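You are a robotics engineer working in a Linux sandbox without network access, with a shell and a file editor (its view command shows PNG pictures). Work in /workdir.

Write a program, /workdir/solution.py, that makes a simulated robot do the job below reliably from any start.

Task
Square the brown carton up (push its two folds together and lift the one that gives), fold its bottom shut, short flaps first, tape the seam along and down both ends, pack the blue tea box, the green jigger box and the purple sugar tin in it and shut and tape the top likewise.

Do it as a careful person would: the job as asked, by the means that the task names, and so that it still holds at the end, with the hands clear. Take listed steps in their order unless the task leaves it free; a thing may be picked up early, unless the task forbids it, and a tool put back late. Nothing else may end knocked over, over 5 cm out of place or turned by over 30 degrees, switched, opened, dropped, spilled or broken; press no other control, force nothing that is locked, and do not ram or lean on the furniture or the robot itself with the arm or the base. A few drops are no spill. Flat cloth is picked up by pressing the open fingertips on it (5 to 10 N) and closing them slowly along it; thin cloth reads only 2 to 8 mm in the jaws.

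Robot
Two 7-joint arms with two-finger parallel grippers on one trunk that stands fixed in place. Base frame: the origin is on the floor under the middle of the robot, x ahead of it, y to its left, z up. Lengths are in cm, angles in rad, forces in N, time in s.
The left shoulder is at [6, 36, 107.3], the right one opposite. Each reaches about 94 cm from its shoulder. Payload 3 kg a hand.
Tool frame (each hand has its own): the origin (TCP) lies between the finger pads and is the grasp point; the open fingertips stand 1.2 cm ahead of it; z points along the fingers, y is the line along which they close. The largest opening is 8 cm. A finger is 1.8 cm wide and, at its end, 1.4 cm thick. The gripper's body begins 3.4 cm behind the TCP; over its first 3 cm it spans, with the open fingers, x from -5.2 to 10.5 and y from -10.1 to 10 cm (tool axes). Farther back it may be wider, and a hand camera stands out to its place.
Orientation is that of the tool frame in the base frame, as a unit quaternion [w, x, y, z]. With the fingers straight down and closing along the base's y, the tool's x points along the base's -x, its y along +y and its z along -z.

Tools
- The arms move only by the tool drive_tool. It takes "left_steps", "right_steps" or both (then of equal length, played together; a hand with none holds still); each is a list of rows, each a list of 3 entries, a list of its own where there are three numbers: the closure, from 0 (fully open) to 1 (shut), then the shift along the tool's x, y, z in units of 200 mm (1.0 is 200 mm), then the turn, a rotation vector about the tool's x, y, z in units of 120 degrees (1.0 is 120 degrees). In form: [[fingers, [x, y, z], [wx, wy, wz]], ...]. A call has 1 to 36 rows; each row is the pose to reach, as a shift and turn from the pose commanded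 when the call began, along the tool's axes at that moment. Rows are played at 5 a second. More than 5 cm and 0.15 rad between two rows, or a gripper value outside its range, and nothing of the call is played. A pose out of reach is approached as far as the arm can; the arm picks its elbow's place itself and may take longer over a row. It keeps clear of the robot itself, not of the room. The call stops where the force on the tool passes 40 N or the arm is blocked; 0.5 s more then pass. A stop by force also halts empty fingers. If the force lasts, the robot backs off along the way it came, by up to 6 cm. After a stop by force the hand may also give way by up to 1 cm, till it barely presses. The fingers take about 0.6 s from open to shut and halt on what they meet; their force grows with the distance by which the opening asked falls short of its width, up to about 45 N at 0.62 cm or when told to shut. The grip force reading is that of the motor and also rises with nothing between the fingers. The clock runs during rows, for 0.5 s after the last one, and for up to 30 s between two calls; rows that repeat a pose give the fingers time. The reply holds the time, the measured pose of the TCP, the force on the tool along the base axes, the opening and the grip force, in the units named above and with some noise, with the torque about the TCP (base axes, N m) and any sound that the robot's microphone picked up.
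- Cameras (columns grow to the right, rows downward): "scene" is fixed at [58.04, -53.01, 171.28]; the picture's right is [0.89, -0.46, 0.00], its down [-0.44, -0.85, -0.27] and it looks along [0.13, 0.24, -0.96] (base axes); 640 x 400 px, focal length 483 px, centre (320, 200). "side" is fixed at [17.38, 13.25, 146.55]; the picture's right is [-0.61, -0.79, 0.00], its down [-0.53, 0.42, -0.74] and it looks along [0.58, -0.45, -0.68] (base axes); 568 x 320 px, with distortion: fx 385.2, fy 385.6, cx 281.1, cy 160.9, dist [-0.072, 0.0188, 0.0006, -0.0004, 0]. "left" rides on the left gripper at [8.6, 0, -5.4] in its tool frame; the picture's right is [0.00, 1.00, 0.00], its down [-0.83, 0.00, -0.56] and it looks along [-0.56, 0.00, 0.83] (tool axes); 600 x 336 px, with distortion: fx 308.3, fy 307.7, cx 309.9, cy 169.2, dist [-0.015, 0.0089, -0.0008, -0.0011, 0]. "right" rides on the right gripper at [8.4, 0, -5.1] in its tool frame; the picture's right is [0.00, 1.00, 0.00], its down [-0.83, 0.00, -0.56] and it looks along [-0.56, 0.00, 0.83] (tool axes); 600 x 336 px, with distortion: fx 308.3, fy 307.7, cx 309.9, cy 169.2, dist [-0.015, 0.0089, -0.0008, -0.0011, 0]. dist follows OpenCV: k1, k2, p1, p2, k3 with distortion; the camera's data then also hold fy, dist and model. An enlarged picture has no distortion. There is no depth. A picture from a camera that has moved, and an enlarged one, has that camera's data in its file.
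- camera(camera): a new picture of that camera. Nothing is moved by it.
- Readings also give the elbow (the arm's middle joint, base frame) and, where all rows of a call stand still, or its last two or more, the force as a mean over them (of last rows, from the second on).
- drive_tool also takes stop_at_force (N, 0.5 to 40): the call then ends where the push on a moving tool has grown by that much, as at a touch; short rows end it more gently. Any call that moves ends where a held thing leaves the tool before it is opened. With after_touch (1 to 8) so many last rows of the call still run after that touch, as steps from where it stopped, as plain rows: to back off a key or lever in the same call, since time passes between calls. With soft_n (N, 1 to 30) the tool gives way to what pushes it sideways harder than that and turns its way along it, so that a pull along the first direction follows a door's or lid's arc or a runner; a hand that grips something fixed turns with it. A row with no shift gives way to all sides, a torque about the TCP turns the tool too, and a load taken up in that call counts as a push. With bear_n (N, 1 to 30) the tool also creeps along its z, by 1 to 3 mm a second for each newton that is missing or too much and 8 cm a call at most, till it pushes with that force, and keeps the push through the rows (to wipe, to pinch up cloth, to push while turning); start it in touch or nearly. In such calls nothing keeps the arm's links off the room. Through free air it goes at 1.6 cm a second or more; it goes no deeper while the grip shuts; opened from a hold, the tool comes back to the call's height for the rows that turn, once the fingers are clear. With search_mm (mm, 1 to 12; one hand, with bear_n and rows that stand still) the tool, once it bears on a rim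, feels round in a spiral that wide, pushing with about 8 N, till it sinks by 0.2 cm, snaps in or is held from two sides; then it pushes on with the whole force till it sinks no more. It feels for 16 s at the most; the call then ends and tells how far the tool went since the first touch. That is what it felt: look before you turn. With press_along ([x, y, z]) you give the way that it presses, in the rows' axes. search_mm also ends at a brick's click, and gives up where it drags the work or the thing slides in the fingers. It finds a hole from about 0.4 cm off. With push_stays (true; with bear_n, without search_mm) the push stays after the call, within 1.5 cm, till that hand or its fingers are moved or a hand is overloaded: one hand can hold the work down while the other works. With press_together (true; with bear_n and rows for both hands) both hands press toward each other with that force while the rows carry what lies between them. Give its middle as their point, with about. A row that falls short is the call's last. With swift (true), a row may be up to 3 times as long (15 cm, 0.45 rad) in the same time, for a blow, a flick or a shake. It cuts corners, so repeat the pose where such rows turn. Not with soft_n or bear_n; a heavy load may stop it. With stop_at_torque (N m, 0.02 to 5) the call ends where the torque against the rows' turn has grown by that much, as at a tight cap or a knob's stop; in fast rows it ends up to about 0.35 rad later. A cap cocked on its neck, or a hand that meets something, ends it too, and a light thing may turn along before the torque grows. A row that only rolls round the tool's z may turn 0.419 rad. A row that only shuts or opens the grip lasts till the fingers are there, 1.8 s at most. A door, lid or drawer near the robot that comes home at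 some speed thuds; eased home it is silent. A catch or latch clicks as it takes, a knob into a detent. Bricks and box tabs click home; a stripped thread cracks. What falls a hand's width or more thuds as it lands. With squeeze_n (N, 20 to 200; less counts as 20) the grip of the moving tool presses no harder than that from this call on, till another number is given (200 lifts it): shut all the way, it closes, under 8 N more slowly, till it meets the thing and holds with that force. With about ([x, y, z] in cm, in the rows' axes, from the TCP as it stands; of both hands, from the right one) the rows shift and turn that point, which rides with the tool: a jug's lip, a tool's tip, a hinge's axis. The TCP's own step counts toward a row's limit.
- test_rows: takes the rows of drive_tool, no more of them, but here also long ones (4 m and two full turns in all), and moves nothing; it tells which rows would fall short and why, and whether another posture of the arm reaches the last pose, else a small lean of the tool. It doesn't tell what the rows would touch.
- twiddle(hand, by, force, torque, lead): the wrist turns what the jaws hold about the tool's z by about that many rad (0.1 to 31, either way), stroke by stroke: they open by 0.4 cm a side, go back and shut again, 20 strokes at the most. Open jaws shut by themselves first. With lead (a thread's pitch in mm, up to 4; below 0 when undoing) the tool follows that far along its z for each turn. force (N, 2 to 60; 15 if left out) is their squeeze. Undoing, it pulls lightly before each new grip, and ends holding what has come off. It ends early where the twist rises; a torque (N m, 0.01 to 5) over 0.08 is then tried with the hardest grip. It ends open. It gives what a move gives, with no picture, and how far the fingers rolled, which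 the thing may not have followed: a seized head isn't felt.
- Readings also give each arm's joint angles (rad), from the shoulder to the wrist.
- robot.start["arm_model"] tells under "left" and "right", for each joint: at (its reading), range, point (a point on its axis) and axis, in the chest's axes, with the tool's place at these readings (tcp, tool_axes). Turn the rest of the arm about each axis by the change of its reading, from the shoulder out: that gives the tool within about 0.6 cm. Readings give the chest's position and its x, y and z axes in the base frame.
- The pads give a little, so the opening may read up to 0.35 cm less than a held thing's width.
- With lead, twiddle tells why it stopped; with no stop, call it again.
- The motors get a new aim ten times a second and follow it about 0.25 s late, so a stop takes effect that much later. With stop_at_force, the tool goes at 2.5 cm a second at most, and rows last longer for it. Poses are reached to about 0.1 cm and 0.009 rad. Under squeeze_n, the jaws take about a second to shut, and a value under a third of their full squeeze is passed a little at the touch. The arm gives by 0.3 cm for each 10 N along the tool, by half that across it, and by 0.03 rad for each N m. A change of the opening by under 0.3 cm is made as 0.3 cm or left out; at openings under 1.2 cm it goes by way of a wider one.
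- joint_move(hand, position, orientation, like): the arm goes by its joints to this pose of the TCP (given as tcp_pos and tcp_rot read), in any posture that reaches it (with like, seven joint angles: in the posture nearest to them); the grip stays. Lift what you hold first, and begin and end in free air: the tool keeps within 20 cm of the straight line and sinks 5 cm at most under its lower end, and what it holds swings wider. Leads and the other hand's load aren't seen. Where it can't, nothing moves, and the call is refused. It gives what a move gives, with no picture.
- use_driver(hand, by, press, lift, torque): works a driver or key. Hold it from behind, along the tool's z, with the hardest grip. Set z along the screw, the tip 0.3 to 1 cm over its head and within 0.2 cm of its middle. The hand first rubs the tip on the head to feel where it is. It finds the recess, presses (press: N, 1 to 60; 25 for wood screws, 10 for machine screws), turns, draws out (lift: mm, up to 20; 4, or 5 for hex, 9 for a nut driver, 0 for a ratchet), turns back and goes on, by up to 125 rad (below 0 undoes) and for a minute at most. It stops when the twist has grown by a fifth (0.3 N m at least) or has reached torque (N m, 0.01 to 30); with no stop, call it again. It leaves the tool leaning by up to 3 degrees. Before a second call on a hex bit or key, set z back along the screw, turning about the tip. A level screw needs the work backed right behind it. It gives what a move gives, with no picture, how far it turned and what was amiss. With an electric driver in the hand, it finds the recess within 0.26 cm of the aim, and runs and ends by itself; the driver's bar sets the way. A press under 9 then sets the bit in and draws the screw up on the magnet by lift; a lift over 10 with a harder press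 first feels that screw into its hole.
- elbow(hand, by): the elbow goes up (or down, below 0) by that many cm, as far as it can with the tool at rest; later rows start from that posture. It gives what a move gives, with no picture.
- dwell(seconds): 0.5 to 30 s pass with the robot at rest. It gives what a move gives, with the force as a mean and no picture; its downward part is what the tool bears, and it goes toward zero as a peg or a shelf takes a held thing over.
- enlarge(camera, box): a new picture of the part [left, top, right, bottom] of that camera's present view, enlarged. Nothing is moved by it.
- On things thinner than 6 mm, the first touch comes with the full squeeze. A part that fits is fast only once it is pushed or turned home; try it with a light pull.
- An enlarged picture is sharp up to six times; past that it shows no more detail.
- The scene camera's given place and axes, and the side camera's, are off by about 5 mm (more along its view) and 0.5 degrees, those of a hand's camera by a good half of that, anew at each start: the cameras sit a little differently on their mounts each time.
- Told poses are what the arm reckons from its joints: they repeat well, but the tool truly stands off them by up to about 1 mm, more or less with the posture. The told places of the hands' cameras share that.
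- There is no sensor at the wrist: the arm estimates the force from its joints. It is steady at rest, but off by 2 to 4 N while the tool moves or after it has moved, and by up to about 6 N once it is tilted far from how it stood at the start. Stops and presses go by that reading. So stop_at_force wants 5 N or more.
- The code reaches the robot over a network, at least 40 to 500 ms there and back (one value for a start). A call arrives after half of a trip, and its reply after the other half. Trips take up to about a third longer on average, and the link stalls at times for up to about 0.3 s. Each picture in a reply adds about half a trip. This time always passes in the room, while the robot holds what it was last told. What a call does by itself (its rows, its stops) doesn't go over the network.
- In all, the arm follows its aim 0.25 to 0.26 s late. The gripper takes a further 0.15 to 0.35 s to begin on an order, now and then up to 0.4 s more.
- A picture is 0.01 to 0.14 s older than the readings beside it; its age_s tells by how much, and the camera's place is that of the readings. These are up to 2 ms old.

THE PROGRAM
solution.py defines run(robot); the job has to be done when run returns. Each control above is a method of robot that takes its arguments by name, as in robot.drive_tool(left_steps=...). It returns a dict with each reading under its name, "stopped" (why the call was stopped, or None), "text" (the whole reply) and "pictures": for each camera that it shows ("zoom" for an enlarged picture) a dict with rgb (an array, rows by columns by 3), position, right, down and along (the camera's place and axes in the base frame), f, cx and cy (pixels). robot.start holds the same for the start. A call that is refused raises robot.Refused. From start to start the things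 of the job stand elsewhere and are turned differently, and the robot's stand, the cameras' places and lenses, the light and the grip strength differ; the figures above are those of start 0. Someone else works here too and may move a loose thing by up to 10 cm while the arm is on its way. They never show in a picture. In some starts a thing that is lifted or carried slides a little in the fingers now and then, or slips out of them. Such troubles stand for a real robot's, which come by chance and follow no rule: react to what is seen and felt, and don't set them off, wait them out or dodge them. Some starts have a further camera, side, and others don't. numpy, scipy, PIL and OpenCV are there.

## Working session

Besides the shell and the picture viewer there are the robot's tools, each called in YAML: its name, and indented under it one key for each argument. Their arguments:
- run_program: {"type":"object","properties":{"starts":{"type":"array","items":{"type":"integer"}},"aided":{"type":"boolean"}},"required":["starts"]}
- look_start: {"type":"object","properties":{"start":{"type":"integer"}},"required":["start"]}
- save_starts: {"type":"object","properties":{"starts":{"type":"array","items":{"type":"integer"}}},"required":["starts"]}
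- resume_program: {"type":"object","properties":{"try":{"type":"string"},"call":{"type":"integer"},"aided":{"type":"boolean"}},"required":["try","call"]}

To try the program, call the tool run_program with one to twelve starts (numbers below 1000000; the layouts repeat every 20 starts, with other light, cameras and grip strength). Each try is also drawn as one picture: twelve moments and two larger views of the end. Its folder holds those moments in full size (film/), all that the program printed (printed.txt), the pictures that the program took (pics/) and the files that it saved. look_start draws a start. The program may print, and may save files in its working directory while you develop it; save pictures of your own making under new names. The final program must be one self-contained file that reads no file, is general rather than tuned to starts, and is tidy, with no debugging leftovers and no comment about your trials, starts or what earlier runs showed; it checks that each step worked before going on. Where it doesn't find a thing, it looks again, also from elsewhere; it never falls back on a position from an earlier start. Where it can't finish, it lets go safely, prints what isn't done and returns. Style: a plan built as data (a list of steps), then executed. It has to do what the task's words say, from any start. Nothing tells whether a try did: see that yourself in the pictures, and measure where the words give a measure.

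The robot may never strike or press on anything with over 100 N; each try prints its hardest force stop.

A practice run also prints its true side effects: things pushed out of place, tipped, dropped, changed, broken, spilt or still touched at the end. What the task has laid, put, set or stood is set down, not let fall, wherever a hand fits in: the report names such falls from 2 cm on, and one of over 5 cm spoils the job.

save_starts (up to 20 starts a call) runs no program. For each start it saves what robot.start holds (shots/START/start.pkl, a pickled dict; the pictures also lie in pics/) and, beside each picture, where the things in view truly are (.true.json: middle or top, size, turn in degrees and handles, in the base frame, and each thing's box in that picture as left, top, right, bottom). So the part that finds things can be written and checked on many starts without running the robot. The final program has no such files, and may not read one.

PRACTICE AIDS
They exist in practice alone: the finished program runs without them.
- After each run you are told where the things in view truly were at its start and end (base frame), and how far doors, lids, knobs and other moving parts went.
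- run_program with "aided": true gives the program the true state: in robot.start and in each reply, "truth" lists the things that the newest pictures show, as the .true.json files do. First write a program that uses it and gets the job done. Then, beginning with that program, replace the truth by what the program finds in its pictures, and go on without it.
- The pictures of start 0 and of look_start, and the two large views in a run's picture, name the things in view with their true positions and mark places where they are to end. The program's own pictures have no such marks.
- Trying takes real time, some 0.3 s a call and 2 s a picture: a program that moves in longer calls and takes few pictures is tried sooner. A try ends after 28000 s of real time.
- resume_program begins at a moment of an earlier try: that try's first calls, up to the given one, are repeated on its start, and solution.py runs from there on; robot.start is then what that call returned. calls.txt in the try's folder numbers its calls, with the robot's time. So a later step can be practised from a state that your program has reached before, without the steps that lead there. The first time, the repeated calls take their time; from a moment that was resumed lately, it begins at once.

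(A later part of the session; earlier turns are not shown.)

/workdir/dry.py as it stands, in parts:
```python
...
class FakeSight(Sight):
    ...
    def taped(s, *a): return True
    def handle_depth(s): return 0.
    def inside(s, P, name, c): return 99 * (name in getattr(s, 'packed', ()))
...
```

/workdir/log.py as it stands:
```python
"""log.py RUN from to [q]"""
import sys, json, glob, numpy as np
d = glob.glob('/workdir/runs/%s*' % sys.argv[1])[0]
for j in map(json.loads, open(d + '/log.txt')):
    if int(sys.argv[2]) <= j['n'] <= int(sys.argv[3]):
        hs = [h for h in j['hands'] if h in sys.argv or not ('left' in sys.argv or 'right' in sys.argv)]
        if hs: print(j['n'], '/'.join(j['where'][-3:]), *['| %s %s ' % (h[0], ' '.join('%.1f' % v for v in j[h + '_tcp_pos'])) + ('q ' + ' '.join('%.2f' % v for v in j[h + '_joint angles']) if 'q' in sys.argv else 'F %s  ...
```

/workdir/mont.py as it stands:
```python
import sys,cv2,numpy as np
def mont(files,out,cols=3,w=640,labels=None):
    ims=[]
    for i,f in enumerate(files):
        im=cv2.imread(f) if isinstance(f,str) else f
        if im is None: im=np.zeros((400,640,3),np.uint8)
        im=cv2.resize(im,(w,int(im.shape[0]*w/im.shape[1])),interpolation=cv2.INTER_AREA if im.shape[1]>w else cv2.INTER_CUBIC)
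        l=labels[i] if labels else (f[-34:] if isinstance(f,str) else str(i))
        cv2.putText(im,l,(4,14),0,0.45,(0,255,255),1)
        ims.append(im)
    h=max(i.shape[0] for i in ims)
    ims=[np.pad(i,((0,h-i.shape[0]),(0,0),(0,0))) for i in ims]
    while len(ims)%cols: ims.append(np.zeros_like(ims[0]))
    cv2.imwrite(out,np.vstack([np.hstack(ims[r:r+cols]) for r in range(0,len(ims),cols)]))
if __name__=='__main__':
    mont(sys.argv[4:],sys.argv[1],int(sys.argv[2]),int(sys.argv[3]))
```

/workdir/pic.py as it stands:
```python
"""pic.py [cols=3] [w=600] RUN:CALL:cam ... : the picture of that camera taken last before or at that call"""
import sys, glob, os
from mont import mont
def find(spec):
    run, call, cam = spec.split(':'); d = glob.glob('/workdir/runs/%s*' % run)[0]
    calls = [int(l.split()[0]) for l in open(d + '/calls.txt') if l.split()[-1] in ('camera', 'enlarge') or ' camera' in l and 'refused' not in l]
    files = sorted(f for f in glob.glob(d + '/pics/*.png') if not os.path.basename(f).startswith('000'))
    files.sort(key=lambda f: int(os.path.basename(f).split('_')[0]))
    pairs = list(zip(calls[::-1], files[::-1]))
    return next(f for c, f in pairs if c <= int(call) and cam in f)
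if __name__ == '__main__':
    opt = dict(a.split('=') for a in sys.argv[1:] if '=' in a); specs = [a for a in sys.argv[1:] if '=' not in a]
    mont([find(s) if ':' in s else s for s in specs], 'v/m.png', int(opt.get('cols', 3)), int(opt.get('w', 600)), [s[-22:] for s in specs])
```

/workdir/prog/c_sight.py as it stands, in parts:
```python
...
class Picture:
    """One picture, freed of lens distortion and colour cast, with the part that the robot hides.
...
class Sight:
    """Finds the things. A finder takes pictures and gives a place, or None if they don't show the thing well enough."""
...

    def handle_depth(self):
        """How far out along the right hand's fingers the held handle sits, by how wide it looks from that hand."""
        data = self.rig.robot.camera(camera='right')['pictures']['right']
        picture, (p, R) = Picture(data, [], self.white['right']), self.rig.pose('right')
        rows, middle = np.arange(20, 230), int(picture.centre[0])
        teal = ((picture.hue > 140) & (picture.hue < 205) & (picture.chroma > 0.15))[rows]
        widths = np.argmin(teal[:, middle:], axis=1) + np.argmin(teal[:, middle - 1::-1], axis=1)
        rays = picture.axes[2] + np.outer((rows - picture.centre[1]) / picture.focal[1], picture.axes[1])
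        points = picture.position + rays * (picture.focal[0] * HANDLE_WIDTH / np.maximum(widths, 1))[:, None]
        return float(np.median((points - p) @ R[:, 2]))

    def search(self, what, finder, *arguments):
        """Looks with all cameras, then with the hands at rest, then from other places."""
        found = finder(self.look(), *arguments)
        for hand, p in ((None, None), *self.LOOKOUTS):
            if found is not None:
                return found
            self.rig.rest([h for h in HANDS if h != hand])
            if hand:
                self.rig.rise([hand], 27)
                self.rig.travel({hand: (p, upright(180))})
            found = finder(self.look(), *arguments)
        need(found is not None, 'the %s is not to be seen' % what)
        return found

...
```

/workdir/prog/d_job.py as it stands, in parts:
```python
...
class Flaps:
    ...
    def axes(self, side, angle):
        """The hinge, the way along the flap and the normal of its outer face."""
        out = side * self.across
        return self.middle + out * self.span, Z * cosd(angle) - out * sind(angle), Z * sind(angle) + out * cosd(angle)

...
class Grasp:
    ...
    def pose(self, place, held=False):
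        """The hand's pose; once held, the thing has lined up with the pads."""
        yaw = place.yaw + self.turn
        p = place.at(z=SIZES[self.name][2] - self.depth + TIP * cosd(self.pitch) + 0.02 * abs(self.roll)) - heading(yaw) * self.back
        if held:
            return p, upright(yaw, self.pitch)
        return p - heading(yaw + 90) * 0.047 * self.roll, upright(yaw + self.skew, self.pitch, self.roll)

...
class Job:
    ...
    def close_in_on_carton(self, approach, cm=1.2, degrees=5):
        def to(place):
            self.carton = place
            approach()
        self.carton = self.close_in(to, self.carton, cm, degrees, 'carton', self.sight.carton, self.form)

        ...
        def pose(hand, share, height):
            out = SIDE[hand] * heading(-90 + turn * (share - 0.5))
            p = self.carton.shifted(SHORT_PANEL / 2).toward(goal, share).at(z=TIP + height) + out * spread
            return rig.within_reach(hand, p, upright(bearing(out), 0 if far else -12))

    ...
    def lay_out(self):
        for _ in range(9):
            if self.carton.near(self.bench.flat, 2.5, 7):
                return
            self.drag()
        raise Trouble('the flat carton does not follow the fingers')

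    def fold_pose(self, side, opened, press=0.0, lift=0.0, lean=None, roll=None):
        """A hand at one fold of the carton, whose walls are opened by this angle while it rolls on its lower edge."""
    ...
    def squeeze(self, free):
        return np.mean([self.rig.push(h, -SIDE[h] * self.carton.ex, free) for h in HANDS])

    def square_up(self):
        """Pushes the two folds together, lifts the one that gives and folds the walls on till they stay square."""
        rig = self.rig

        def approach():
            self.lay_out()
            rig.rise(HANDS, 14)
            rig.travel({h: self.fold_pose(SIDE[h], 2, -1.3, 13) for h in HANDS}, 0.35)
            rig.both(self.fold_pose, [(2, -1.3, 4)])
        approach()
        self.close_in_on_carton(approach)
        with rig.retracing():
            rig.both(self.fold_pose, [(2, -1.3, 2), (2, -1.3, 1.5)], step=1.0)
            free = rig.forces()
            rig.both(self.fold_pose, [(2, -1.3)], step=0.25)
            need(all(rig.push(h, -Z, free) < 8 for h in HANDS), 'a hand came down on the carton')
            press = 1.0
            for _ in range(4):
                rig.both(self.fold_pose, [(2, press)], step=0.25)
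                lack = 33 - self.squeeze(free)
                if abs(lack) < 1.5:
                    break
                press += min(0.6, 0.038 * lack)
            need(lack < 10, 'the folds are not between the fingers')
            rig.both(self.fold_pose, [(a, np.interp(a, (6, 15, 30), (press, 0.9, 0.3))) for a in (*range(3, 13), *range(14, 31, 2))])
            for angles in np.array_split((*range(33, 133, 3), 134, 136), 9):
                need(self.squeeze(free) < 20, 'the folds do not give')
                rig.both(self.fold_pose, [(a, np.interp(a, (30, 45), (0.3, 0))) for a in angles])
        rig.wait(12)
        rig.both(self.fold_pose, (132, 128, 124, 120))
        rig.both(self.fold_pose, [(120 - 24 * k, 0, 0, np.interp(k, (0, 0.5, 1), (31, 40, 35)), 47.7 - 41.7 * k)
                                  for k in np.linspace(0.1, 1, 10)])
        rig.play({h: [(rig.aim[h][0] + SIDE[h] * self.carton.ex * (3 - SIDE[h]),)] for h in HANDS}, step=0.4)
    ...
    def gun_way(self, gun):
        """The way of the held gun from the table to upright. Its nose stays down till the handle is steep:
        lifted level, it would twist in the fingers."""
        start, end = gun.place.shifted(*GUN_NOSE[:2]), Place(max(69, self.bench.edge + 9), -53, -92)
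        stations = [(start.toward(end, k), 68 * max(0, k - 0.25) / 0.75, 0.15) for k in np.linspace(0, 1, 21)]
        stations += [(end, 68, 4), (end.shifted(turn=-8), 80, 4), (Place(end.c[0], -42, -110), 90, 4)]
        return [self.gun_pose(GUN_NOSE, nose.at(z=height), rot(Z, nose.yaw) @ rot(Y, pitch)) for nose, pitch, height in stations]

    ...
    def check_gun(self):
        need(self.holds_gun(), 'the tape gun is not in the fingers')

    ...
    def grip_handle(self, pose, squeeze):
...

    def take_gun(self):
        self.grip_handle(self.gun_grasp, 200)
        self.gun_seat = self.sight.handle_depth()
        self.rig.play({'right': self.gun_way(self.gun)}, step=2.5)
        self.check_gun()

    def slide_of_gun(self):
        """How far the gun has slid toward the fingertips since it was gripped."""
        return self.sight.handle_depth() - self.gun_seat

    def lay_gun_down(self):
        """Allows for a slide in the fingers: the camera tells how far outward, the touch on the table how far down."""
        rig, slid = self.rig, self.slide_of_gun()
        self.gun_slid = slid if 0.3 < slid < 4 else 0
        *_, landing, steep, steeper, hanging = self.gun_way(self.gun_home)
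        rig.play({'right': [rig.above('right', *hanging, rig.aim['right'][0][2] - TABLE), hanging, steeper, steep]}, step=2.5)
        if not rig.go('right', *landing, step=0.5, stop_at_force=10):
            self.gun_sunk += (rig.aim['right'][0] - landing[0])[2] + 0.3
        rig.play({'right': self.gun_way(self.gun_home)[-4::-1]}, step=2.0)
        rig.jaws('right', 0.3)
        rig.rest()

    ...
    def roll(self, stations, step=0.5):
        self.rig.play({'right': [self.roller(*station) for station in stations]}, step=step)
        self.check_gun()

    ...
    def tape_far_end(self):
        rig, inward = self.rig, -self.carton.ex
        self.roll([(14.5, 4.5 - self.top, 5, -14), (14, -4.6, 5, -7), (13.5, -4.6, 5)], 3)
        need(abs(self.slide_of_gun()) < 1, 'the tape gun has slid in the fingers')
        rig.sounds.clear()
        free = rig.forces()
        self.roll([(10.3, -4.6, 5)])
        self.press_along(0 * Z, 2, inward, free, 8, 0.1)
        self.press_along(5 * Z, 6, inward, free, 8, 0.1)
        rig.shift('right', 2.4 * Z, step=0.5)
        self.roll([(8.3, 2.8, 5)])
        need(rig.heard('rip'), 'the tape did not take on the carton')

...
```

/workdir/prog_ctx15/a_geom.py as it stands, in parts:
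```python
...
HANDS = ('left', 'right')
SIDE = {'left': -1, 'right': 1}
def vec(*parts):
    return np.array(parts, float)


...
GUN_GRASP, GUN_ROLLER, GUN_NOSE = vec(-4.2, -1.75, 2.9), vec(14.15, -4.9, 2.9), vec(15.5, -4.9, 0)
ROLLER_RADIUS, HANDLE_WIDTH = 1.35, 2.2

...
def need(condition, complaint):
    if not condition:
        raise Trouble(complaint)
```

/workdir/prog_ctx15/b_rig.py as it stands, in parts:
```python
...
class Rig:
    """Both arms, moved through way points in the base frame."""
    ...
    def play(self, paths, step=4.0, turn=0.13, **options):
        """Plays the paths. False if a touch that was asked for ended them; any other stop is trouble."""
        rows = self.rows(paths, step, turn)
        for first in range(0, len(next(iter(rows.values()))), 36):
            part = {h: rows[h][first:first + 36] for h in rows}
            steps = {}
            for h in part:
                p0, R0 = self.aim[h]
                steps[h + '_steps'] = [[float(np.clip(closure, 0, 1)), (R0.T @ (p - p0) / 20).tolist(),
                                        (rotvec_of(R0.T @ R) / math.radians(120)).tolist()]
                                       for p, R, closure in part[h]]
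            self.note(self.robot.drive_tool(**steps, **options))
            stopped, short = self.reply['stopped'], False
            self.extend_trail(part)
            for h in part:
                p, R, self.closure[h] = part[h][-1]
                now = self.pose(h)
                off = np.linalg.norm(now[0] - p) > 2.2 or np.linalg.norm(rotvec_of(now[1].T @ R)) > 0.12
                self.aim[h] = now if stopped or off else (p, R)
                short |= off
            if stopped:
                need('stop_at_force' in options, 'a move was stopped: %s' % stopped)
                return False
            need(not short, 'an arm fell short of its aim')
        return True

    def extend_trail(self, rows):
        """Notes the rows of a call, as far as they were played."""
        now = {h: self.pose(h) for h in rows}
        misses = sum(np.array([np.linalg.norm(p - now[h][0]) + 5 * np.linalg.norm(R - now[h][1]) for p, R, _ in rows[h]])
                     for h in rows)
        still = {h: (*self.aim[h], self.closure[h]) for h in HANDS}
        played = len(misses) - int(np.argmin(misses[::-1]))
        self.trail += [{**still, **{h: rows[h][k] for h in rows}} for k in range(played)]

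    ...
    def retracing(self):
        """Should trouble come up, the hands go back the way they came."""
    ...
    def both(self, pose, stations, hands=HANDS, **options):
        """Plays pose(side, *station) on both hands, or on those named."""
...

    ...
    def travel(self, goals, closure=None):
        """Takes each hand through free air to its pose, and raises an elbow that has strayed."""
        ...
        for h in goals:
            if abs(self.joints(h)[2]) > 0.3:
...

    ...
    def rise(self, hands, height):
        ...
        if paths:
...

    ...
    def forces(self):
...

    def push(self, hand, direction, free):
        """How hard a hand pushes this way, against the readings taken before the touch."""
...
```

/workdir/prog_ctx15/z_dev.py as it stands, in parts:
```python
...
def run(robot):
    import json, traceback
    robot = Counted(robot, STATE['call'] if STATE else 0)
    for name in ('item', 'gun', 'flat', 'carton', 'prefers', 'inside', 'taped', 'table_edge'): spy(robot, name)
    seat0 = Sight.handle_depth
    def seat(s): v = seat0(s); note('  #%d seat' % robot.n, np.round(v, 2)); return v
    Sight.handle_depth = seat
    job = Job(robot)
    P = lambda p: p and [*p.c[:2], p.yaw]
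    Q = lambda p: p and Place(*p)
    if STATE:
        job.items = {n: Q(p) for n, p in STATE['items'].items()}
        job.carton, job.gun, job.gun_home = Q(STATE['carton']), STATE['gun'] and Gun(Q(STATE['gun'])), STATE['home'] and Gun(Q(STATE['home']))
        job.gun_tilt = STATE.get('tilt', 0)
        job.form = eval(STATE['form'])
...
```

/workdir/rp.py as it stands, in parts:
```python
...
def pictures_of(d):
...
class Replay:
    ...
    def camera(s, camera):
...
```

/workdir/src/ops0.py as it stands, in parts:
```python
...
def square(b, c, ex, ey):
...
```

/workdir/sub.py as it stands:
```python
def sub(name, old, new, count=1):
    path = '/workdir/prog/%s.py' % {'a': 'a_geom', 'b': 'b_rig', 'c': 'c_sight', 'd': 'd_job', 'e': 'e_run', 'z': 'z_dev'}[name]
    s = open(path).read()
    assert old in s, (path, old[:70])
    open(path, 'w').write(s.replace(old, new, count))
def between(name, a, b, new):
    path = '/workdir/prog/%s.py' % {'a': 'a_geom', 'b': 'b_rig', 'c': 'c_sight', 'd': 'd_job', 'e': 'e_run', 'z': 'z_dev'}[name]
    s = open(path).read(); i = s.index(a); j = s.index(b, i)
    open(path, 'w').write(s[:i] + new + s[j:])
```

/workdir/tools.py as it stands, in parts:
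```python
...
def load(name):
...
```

```bash
cd /workdir && python3 - <<'E'
from sub import *
sub('b', """                self.aim[h] = now if stopped or off else (p, R)
                short |= off
            if stopped:
""", """                self.aim[h] = now if off else (p, R)
                short |= off
            if stopped:
                self.aim = {h: self.pose(h) for h in HANDS}
""")
sub('b', """    def extend_trail(self, rows):""", '''    def anchor(self):
        """Reckons on from where the hands are, so that no small errors add up. They must be in free air."""
        self.aim = {h: (self.pose(h)[0], self.aim[h][1]) for h in HANDS}

    def extend_trail(self, rows):''')
between('d', "    def square_up(self):", "                lack = 33 - self.squeeze(free)", '''    def square_up(self):
        """Pushes the two folds together, lifts the one that gives and folds the walls on till they stay square.
        It gives only while the other fold is drawn down, so the left fingertips begin a little above the table."""
        rig = self.rig

        def squeezing(side, press, lift=0.0):
            return self.fold_pose(side, 2, press, lift + 0.2 * (side < 0))

        def approach():
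            self.lay_out()
            rig.rise(HANDS, 14)
            rig.travel({h: squeezing(SIDE[h], -1.3, 13) for h in HANDS}, 0.35)
            rig.both(squeezing, [(-1.3, 4)])
        approach()
        self.close_in_on_carton(approach)
        with rig.retracing():
            rig.both(squeezing, [(-1.3, 2), (-1.3, 1.5)], step=1.0)
            rig.anchor()
            free = rig.forces()
            rig.both(squeezing, [-1.3], step=0.25)
            need(all(rig.push(h, -Z, free) < 8 for h in HANDS), 'a hand came down on the carton')
            press = 1.0
            for _ in range(4):
                rig.both(squeezing, [press], step=0.25)
''')
sub('d', "np.interp(a, (6, 15, 30), (press, 0.9, 0.3))", "np.interp(a, (8, 15, 30), (press, 0.9, 0.3))")
E
sed -n '/def square_up/,/TUBE)/p' prog/d_job.py | tail -22; grep -n "TROUBLE" runs/089_start19[15]/sight.txt | cut -c1-160; python3 lg2.py 089
```

```text
            free = rig.forces()
            rig.both(squeezing, [-1.3], step=0.25)
            need(all(rig.push(h, -Z, free) < 8 for h in HANDS), 'a hand came down on the carton')
            press = 1.0
            for _ in range(4):
                rig.both(squeezing, [press], step=0.25)
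                lack = 33 - self.squeeze(free)
                if abs(lack) < 1.5:
                    break
                press += min(0.6, 0.038 * lack)
            need(lack < 10, 'the folds are not between the fingers')
            rig.both(self.fold_pose, [(a, np.interp(a, (8, 15, 30), (press, 0.9, 0.3))) for a in (*range(3, 13), *range(14, 31, 2))])
            for angles in np.array_split((*range(33, 133, 3), 134, 136), 9):
                need(self.squeeze(free) < 20, 'the folds do not give')
                rig.both(self.fold_pose, [(a, np.interp(a, (30, 45), (0.3, 0))) for a in angles])
        rig.wait(12)
        rig.both(self.fold_pose, (132, 128, 124, 120))
        rig.both(self.fold_pose, [(120 - 24 * k, 0, 0, np.interp(k, (0, 0.5, 1), (31, 40, 35)), 47.7 - 41.7 * k)
                                  for k in np.linspace(0.1, 1, 10)])
        rig.play({h: [(rig.aim[h][0] + SIDE[h] * self.carton.ex * (3 - SIDE[h]),)] for h in HANDS}, step=0.4)
        rig.play({h: [(rig.aim[h][0] * (1, 1, 0) + SIDE[h] * self.carton.ex * 3 + Z * (TABLE + 25),)] for h in HANDS})
        self.confirm('the carton has not opened', TUBE)
runs/089_start191/sight.txt:86:  TROUBLE 406 Trouble('a move was stopped: stopped in row 4 (left hand): the held thing left the tool; the commanded pose is now 
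runs/089_start191/sight.txt:97:  TROUBLE 466 Trouble('a move was stopped: stopped in row 6 (left hand): the held thing left the tool; the commanded pose is now 
runs/089_start191/sight.txt:131:  TROUBLE 682 Trouble('a move was stopped: stopped in row 16 (right hand): the held thing left the tool; the commanded pose is n
runs/089_start191/sight.txt:143:  TROUBLE 757 Trouble('a move was stopped: stopped in row 11 (right hand): the held thing left the tool; the commanded pose is n
runs/089_start195/sight.txt:56:  TROUBLE 264 Trouble('the tape gun has slid in the fingers') ['tape_seam', 'tape_far_end', 'need']
runs/089_start195/sight.txt:60:  TROUBLE 287 Trouble('the tape gun has turned over') ['tape_seam', 'find_gun', 'pull_gun', 'close_in_on_gun', 'close_in', 'appro
runs/089_start195/sight.txt:111:  TROUBLE 545 Trouble('a move was stopped: stopped in row 1 (left hand): the held thing left the tool; the commanded pose is now
runs/089_start195/sight.txt:149:  TROUBLE 782 Trouble('a move was stopped: stopped in row 6 (right hand): the held thing left the tool; the commanded pose is no
```

View /workdir/v/m.png

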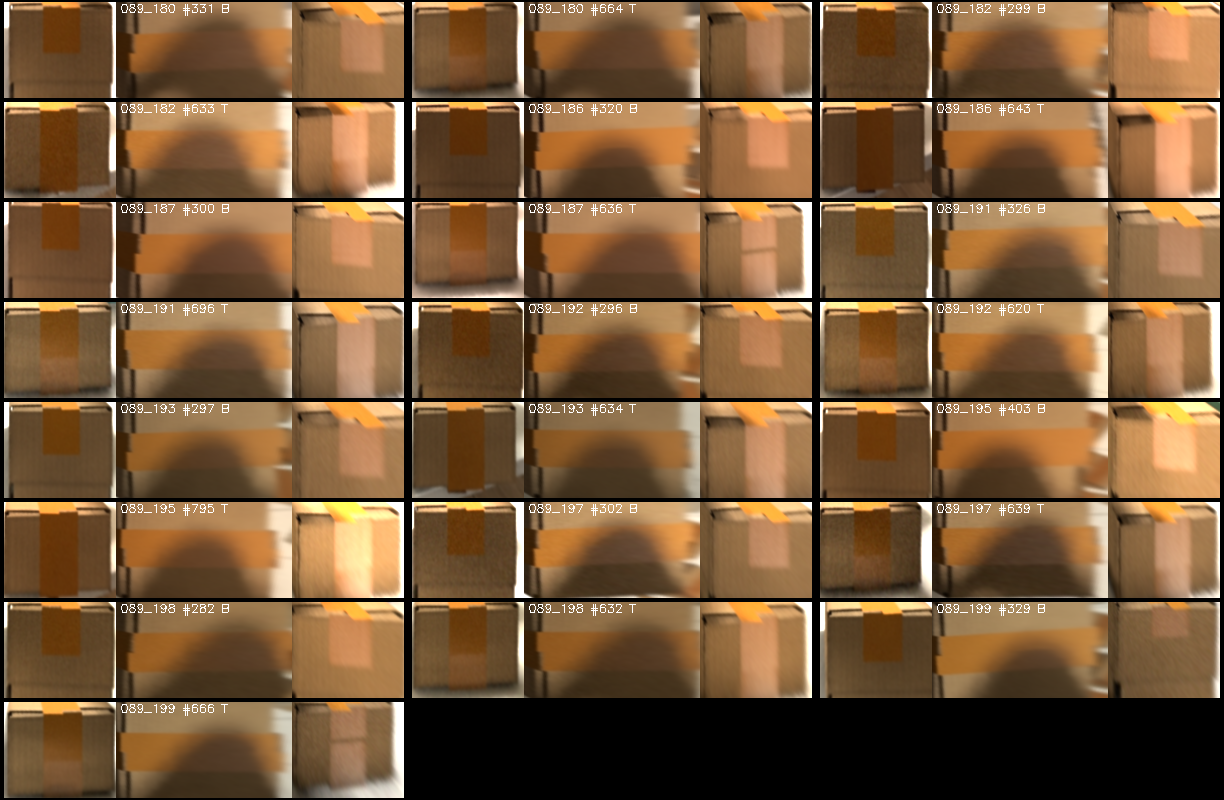

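```bash
cd /workdir && sed -n 52,76p runs/089_start195/sight.txt | cut -c1-130; python3 log.py 089_start195 262 276 right | cut -c1-150
```

```text
  #247 seat -0.95
  #253 carton  (71.90, -5.56, -20.2 deg) [0.96 0.97]    0.2s
  #262 carton  (71.88, -5.58, -19.8 deg) [0.97 0.95]    0.2s
  #264 seat 610.1
  TROUBLE 264 Trouble('the tape gun has slid in the fingers') ['tape_seam', 'tape_far_end', 'need']
  #270 seat 610.74
  #281 gun 0 (92.06, -59.06, 10.5 deg) [0.77 0.94 0.27 0.00 0.00]    3.8s
  #287 gun 180 (91.89, -58.40, 31.5 deg) [0.91 0.84 0.64 180.00 0.00]    4.1s
  TROUBLE 287 Trouble('the tape gun has turned over') ['tape_seam', 'find_gun', 'pull_gun', 'close_in_on_gun', 'close_in', 'approa
  #294 gun 0 (92.05, -59.00, 10.5 deg) [0.77 0.93 0.00 0.00 0.00]    0.1s
  #301 gun 0 (91.95, -58.92, 11.5 deg) [0.43 0.80 0.88 0.00 0.00]    3.6s
  #312 gun 0 (73.84, -47.62, 10.5 deg) [0.85 0.94 0.18 0.00 0.00]    4.2s
  #316 carton  (71.89, -5.54, -21.1 deg) [0.94 0.93]    0.4s
  #322 gun 0 (73.53, -47.65, 10.5 deg) [0.93 0.55 0.00 0.00 0.00]    0.1s
  #326 seat -1.14
  #332 carton  (71.84, -5.55, -20.9 deg) [0.96 0.83]    0.2s
  #340 carton  (71.78, -5.56, -20.4 deg) [0.97 0.77]    0.2s
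  #342 seat -1.22
  #387 seat -0.94
  #397 carton  (71.84, -5.61, -20.0 deg) [0.96 0.98]    0.2s
  #403 taped   [0.74 0.77 0.83 0.84 0.28 0.34 at 71.84 -5.61 -20.0 16.88]    0.0s
8 put the tape gun back (call 403, t=633)
  #407 gun 0 (85.42, -60.59, 9.8 deg) [0.78 0.93 0.00 0.00 0.00]    0.1s
9 bring the carton within easy reach (call 407, t=633)
  #411 carton  (71.85, -5.59, -19.3 deg) [0.96 0.99]    0.2s
263 tape_seam/tape_far_end/roll | r 85.9 -10.6 105.0 F 3 -7 -6 w2.18  
268 let_go/shift | r 87.8 -11.2 106.9 F 3 -6 -7 w2.18  
269 let_go/rise | r 87.7 -11.1 117.1 F 4 -5 -6 w2.18  
271 let_go/lay_gun_down | r 74.7 -48.4 97.4 F 2 -5 -4 w2.18  
272 let_go/lay_gun_down | r 74.7 -48.3 93.6 F 2 -3 2 w2.18  
273 let_go/lay_gun_down | r 81.4 -62.5 77.8 F -0 4 8 w2.18  
274 let_go/lay_gun_down/jaws | r 81.5 -62.5 77.9 F 2 1 -0 w5.59  
275 lay_gun_down/rest/rise | r 81.2 -62.6 101.0 F 2 -0 1 w5.59  
276 lay_gun_down/rest/travel | r 44.0 -46.0 105.9 F 1 0 -1 w5.59  
```

```bash
cd /workdir && python3 pic.py 089_start195:247:right 089_start195:264:right 089_start195:262:scene 089_start195:262:side cols=2 w=600
```

```text
(no output)
```

View /workdir/v/m.png

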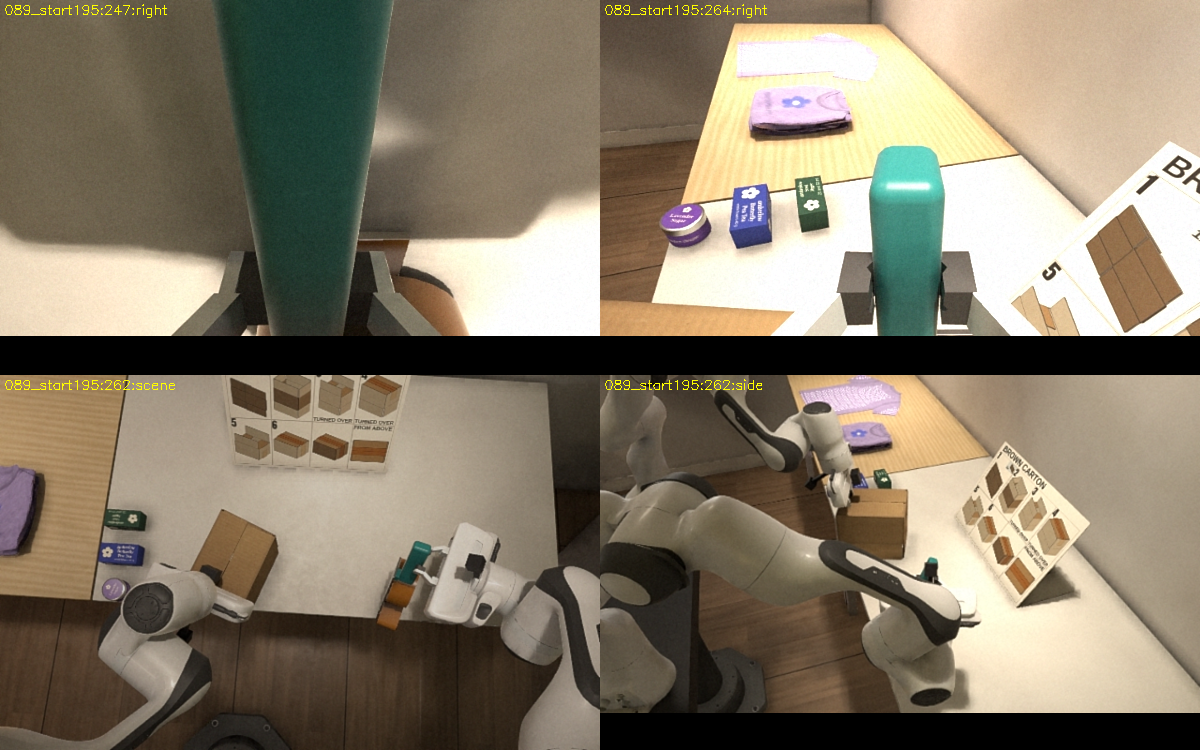

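```bash
cd /workdir && python3 - <<'E'
from sub import *
between('c', "    def handle_depth(self):", "    def search(self", '''    def handle_seat(self):
        """How the tape gun's handle sits in the right hand: how far out along the fingers, by how wide it looks,
        and how far it has sunk through them, if so far that its end shows."""
        data = self.rig.robot.camera(camera='right')['pictures']['right']
        picture, (p, R) = Picture(data, [], self.white['right']), self.rig.pose('right')
        rows, middle = np.arange(20, 260), int(picture.centre[0])
        teal = ((picture.hue > 140) & (picture.hue < 205) & (picture.chroma > 0.15))[rows]
        widths = np.argmin(teal[:, middle:], axis=1) + np.argmin(teal[:, middle - 1::-1], axis=1)
        shown = widths > 30
        need(shown.any(), 'the handle does not show between the fingers')
        eye = (picture.position - p) @ R
        rays = (picture.axes[2] + np.outer((rows[shown] - picture.centre[1]) / picture.focal[1], picture.axes[1])) @ R
        out = eye[2] + np.median(rays[:, 2] * picture.focal[0] * HANDLE_WIDTH / widths[shown])
        end = eye[0] + rays[0, 0] / rays[0, 2] * (out + 3 - eye[2])
        return out, 0 if shown[:15].any() else HANDLE_BEYOND - end

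''')
sub('a', "ROLLER_RADIUS, HANDLE_WIDTH = 1.35, 2.2", "ROLLER_RADIUS, HANDLE_WIDTH, HANDLE_BEYOND = 1.35, 2.2, 10.6")
E
cat > hs.py <<'E'
from rp import *
for pre in sys.argv[1:]:
  for d in sorted(glob.glob('runs/%s*'%pre)):
    out=[]
    PP=pictures_of(d); S0=[json.loads(l) for l in open(d+'/states.txt')][-1]
    L=[json.loads(l) for l in open(d+'/log.txt')]
    for l in open(d+'/sight.txt'):
        if ' seat ' in l:
            call=int(l.split()[0][1:]); r=Replay.__new__(Replay); r.start=dict(pickle.load(open('shots/0/start.pkl','rb')))
            r.start.update({a:b for a,b in [j for j in L if j['n']<=call][-1].items() if a.startswith(HANDS)})
            r.pics={'right':dict(json.load(open(PP[call][:-4]+'.json')),rgb=cv2.imread(PP[call])[...,::-1].copy())}
            S=Sight(Rig(r)); S.white['right']=np.array(S0['white']['right'])
            try: o,s=S.handle_seat(); out.append('%.1f(%s)%s'%(o,l.split()[2][:4],' SUNK %.1f'%s if s else ''))
            except Trouble: out.append('none(%s)'%l.split()[2])
    print(d[5:8],d[-3:],*out)
E
python3 hs.py 087 088 089 | cut -c1-170
```

```text
087 t60 -1.3(-1.3) -1.3(-1.3) -1.3(-1.2)
087 t65 -0.7(-0.7) -0.5(-0.5) -0.4(-0.4) -0.8(-0.8) -0.6(-0.5) -0.5(-0.5) -1.0(-0.9) -0.6(-0.6) -0.7(-0.7) -1.0(-0.9) -0.7(-0.7) -0.7(-0.7) -1.0(-0.9) -0.7(-0.6) -0.8(-0.
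087 t66 -0.6(-0.5) -0.5(-0.4) -0.4(-0.4) -0.6(-0.6) -0.5(-0.4) -0.5(-0.5) -0.6(-0.5) -2.2(-2.2) -2.3(-2.3) -0.6(-0.6) -0.5(-0.5) -0.5(-0.4) -0.6(-0.5) -0.5(-0.4) -0.5(-0.
087 t71 -1.2(-1.1) -1.1(-1.1) -1.0(-1.0) -1.2(-1.2) -1.2(-1.2) -1.1(-1.1) -1.4(-1.3) -1.4(-1.3) -1.4(-1.3) -1.3(-1.3) 1.1(1.1) 1.0(1.03) -1.3(-1.3) -1.3(-1.2) -1.2(-1.2) 
087 t75 -2.1(-2.1) -2.3(-2.2) -2.2(-2.2) -2.5(-2.5) -2.7(-2.7) -2.9(-2.9)
087 t77 -0.7(-0.7) 1.7(1.74) 1.6(1.64) -0.7(-0.7) -0.7(-0.6) -0.6(-0.6) -0.7(-0.7) -0.6(-0.5) -0.6(-0.6)
087 t78 -0.9(-0.8) -1.0(-1.0) -0.8(-0.8)
087 t79 -0.9(-0.9) -0.9(-0.8) -0.8(-0.8) -1.0(-0.9) -1.0(-1.0) -0.9(-0.8) -1.0(-0.9) -1.0(-0.9) -0.9(-0.9) -0.9(-0.9) -0.8(-0.8) -0.9(-0.9) -1.0(-0.9) -0.9(-0.8) -0.9(-0.
088 161 -0.6(-0.6) -0.6(-0.6) -0.6(-0.5) -0.8(-0.8) -0.6(-0.6) -0.7(-0.6)
088 162 -1.5(-1.5) -1.5(-1.4) -1.4(-1.4) -1.6(-1.5) -1.4(-1.4) -1.5(-1.5)
088 163 -0.9(-0.8) -0.7(-0.7) -0.8(-0.7) -0.9(-0.8) -0.8(-0.7) -0.7(-0.7)
088 164 -1.2(-1.2) -1.2(-1.1) -1.3(-1.3) -1.2(-1.2) -1.3(-1.2) -1.3(-1.3)
088 167 -0.4(-0.3) -0.5(-0.5) -0.5(-0.4)
088 168 -0.8(-0.8) -0.9(-0.9) -1.0(-1.0) -1.0(-1.0) -0.9(-0.8) -0.8(-0.8) -0.8(-0.7) -0.8(-0.8)
088 169 -0.7(-0.6) -0.7(-0.7) -0.7(-0.7) -0.9(-0.9) -0.9(-0.9) -0.9(-0.9)
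088 170 -1.0(-1.0) -1.1(-1.1) -1.0(-1.0) -1.0(-1.0) -1.1(-1.1) -1.2(-1.1) -1.6(-1.6) -1.0(-0.9) -1.0(-1.0) -1.1(-1.1) -1.1(-1.0)
088 172 -1.0(-0.9) -1.0(-1.0) -0.8(-0.8) -1.1(-1.0) -1.1(-1.0) -1.0(-0.9) -1.2(-1.2) -1.1(-1.0) -1.2(-1.2)
088 173 -1.4(-1.4) -1.6(-1.5) -1.5(-1.5) -1.3(-1.3) -3.0(-2.3) SUNK 3.4 -3.1(-1.9) SUNK 3.3 -1.5(-1.4) -1.2(-1.1) -1.2(-1.1)
088 174 -0.8(-0.8) -1.0(-1.0) -1.0(-0.9) -0.9(-0.9) -1.1(-1.1) -1.1(-1.1)
088 176 -0.7(-0.7) -0.7(-0.7) -0.7(-0.7) -0.8(-0.8) -0.9(-0.8) -0.8(-0.8)
089 180 -1.1(-1.1) -1.3(-1.2) -1.3(-1.3) -1.2(-1.1) -1.3(-1.2) -1.3(-1.2)
089 182 -1.5(-1.4) -1.5(-1.5) -1.5(-1.5) -1.7(-1.7) -1.7(-1.7) -1.7(-1.7)
089 185
089 186 -0.7(-0.6) -0.9(-0.8) -0.8(-0.7) -0.7(-0.6) -0.8(-0.8) -0.8(-0.8)
089 187 -0.3(-0.3) 0.2(0.15) 0.2(0.21) -0.1(-0.1) 0.4(0.45) 0.4(0.37)
089 191 -1.2(-1.1) -1.1(-1.1) -1.1(-1.0) -1.2(-1.1) -1.1(-1.0) -1.0(-1.0) -1.3(-1.2) -1.3(-1.2) -1.1(-1.1)
089 192 -0.9(-0.8) -0.9(-0.9) -0.8(-0.7) -0.9(-0.9) -1.1(-1.1) -0.9(-0.8)
089 193 -1.1(-1.1) -1.2(-1.1) -1.0(-1.0) -1.2(-1.1) -1.2(-1.1) -1.1(-1.1)
089 195 -0.9(-0.9) 1.4(610.) SUNK 7.7 1.4(610.) SUNK 7.8 -1.1(-1.1) -1.2(-1.2) -0.9(-0.9) -1.2(-1.1) -1.0(-1.0) -1.1(-1.1) -1.1(-1.1) -1.0(-1.0)
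089 197 -0.3(-0.3) -0.2(-0.2) -0.2(-0.2) -0.3(-0.3) -0.3(-0.3) -0.3(-0.3)
089 198 -1.1(-1.0) -1.0(-0.9) -1.0(-0.9) -1.0(-1.0) -0.9(-0.8) -0.9(-0.8)
089 199 -1.0(-1.0) -0.9(-0.9) -0.8(-0.8) -1.1(-1.0) -1.0(-0.9) -0.8(-0.8)
```

```bash
cd /workdir && python3 - <<'E'
from sub import *
sub('c', """        need(shown.any(), 'the handle does not show between the fingers')
""", """        if not shown.any():
            return vec(0, HANDLE_BEYOND - 1)
""")
sub('c', "        return out, 0 if shown[:15].any() else HANDLE_BEYOND - end\n", "        return vec(out, 0 if shown[:15].any() else HANDLE_BEYOND - end)\n")
between('d', "    def take_gun(self):", "        *_, landing, steep", '''    def take_gun(self):
        self.grip_handle(self.gun_grasp, 200)
        self.gun_seat = self.sight.handle_seat()
        self.rig.play({'right': self.gun_way(self.gun)}, step=2.5)
        self.check_gun()

    def check_seat(self):
        need(np.abs(self.sight.handle_seat() - self.gun_seat).max() < 1, 'the tape gun has slid in the fingers')

    def lay_gun_down(self):
        """Allows for a slide in the fingers, as the camera and then the touch on the table tell it."""
        rig, (slid, sunk) = self.rig, self.sight.handle_seat() - self.gun_seat
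        self.gun_slid, self.gun_sunk = slid if 0.3 < slid < 4 else 0, max(self.gun_sunk, sunk)
''')
sub('d', """        self.roll([(14.5, 4.5 - self.top, 5, -14), (14, -4.6, 5, -7), (13.5, -4.6, 5)], 3)
        need(abs(self.slide_of_gun()) < 1, 'the tape gun has slid in the fingers')
""", """        self.check_seat()
        self.roll([(14.5, 4.5 - self.top, 5, -14), (14, -4.6, 5, -7), (13.5, -4.6, 5)], 3)
        self.check_seat()
""")
sub('z', "seat0 = Sight.handle_depth", "seat0 = Sight.handle_seat")
sub('z', "Sight.handle_depth = seat", "Sight.handle_seat = seat")
s=open('dry.py').read().replace("def handle_depth(s): return 0.","def handle_seat(s): return np.zeros(2)"); open('dry.py','w').write(s)
E
grep -n "gun_sunk" prog/*.py | cut -c1-170; python3 dry.py 5 15 13
```

```text
prog/d_job.py:160:        self.gun_tilt = self.gun_seat = self.gun_slid = self.gun_sunk = 0
prog/d_job.py:716:        return where + axes @ (GUN_GRASP - X * self.gun_sunk - point) - R[:, 2] * self.gun_slid, R
prog/d_job.py:720:        self.gun_slid = self.gun_sunk = 0
prog/d_job.py:868:        self.gun_slid, self.gun_sunk = slid if 0.3 < slid < 4 else 0, max(self.gun_sunk, sunk)
prog/d_job.py:872:            self.gun_sunk += (rig.aim['right'][0] - landing[0])[2] + 0.3
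prog/d_job.py:954:        self.gun_sunk += (rig.pose('right')[0] - self.roller(8.3, ROLLER_RADIUS, 5)[0])[2]
START 5
  calls 355 rows 2767
START 15
  16 fold the top's s: spare 0.1 right 549
  calls 378 rows 3037
START 13
  calls 341 rows 2629
```

```bash
cd /workdir
./build && python3 -c "import ast;ast.parse(open('solution.py').read())"
```

```text
(no output)
```

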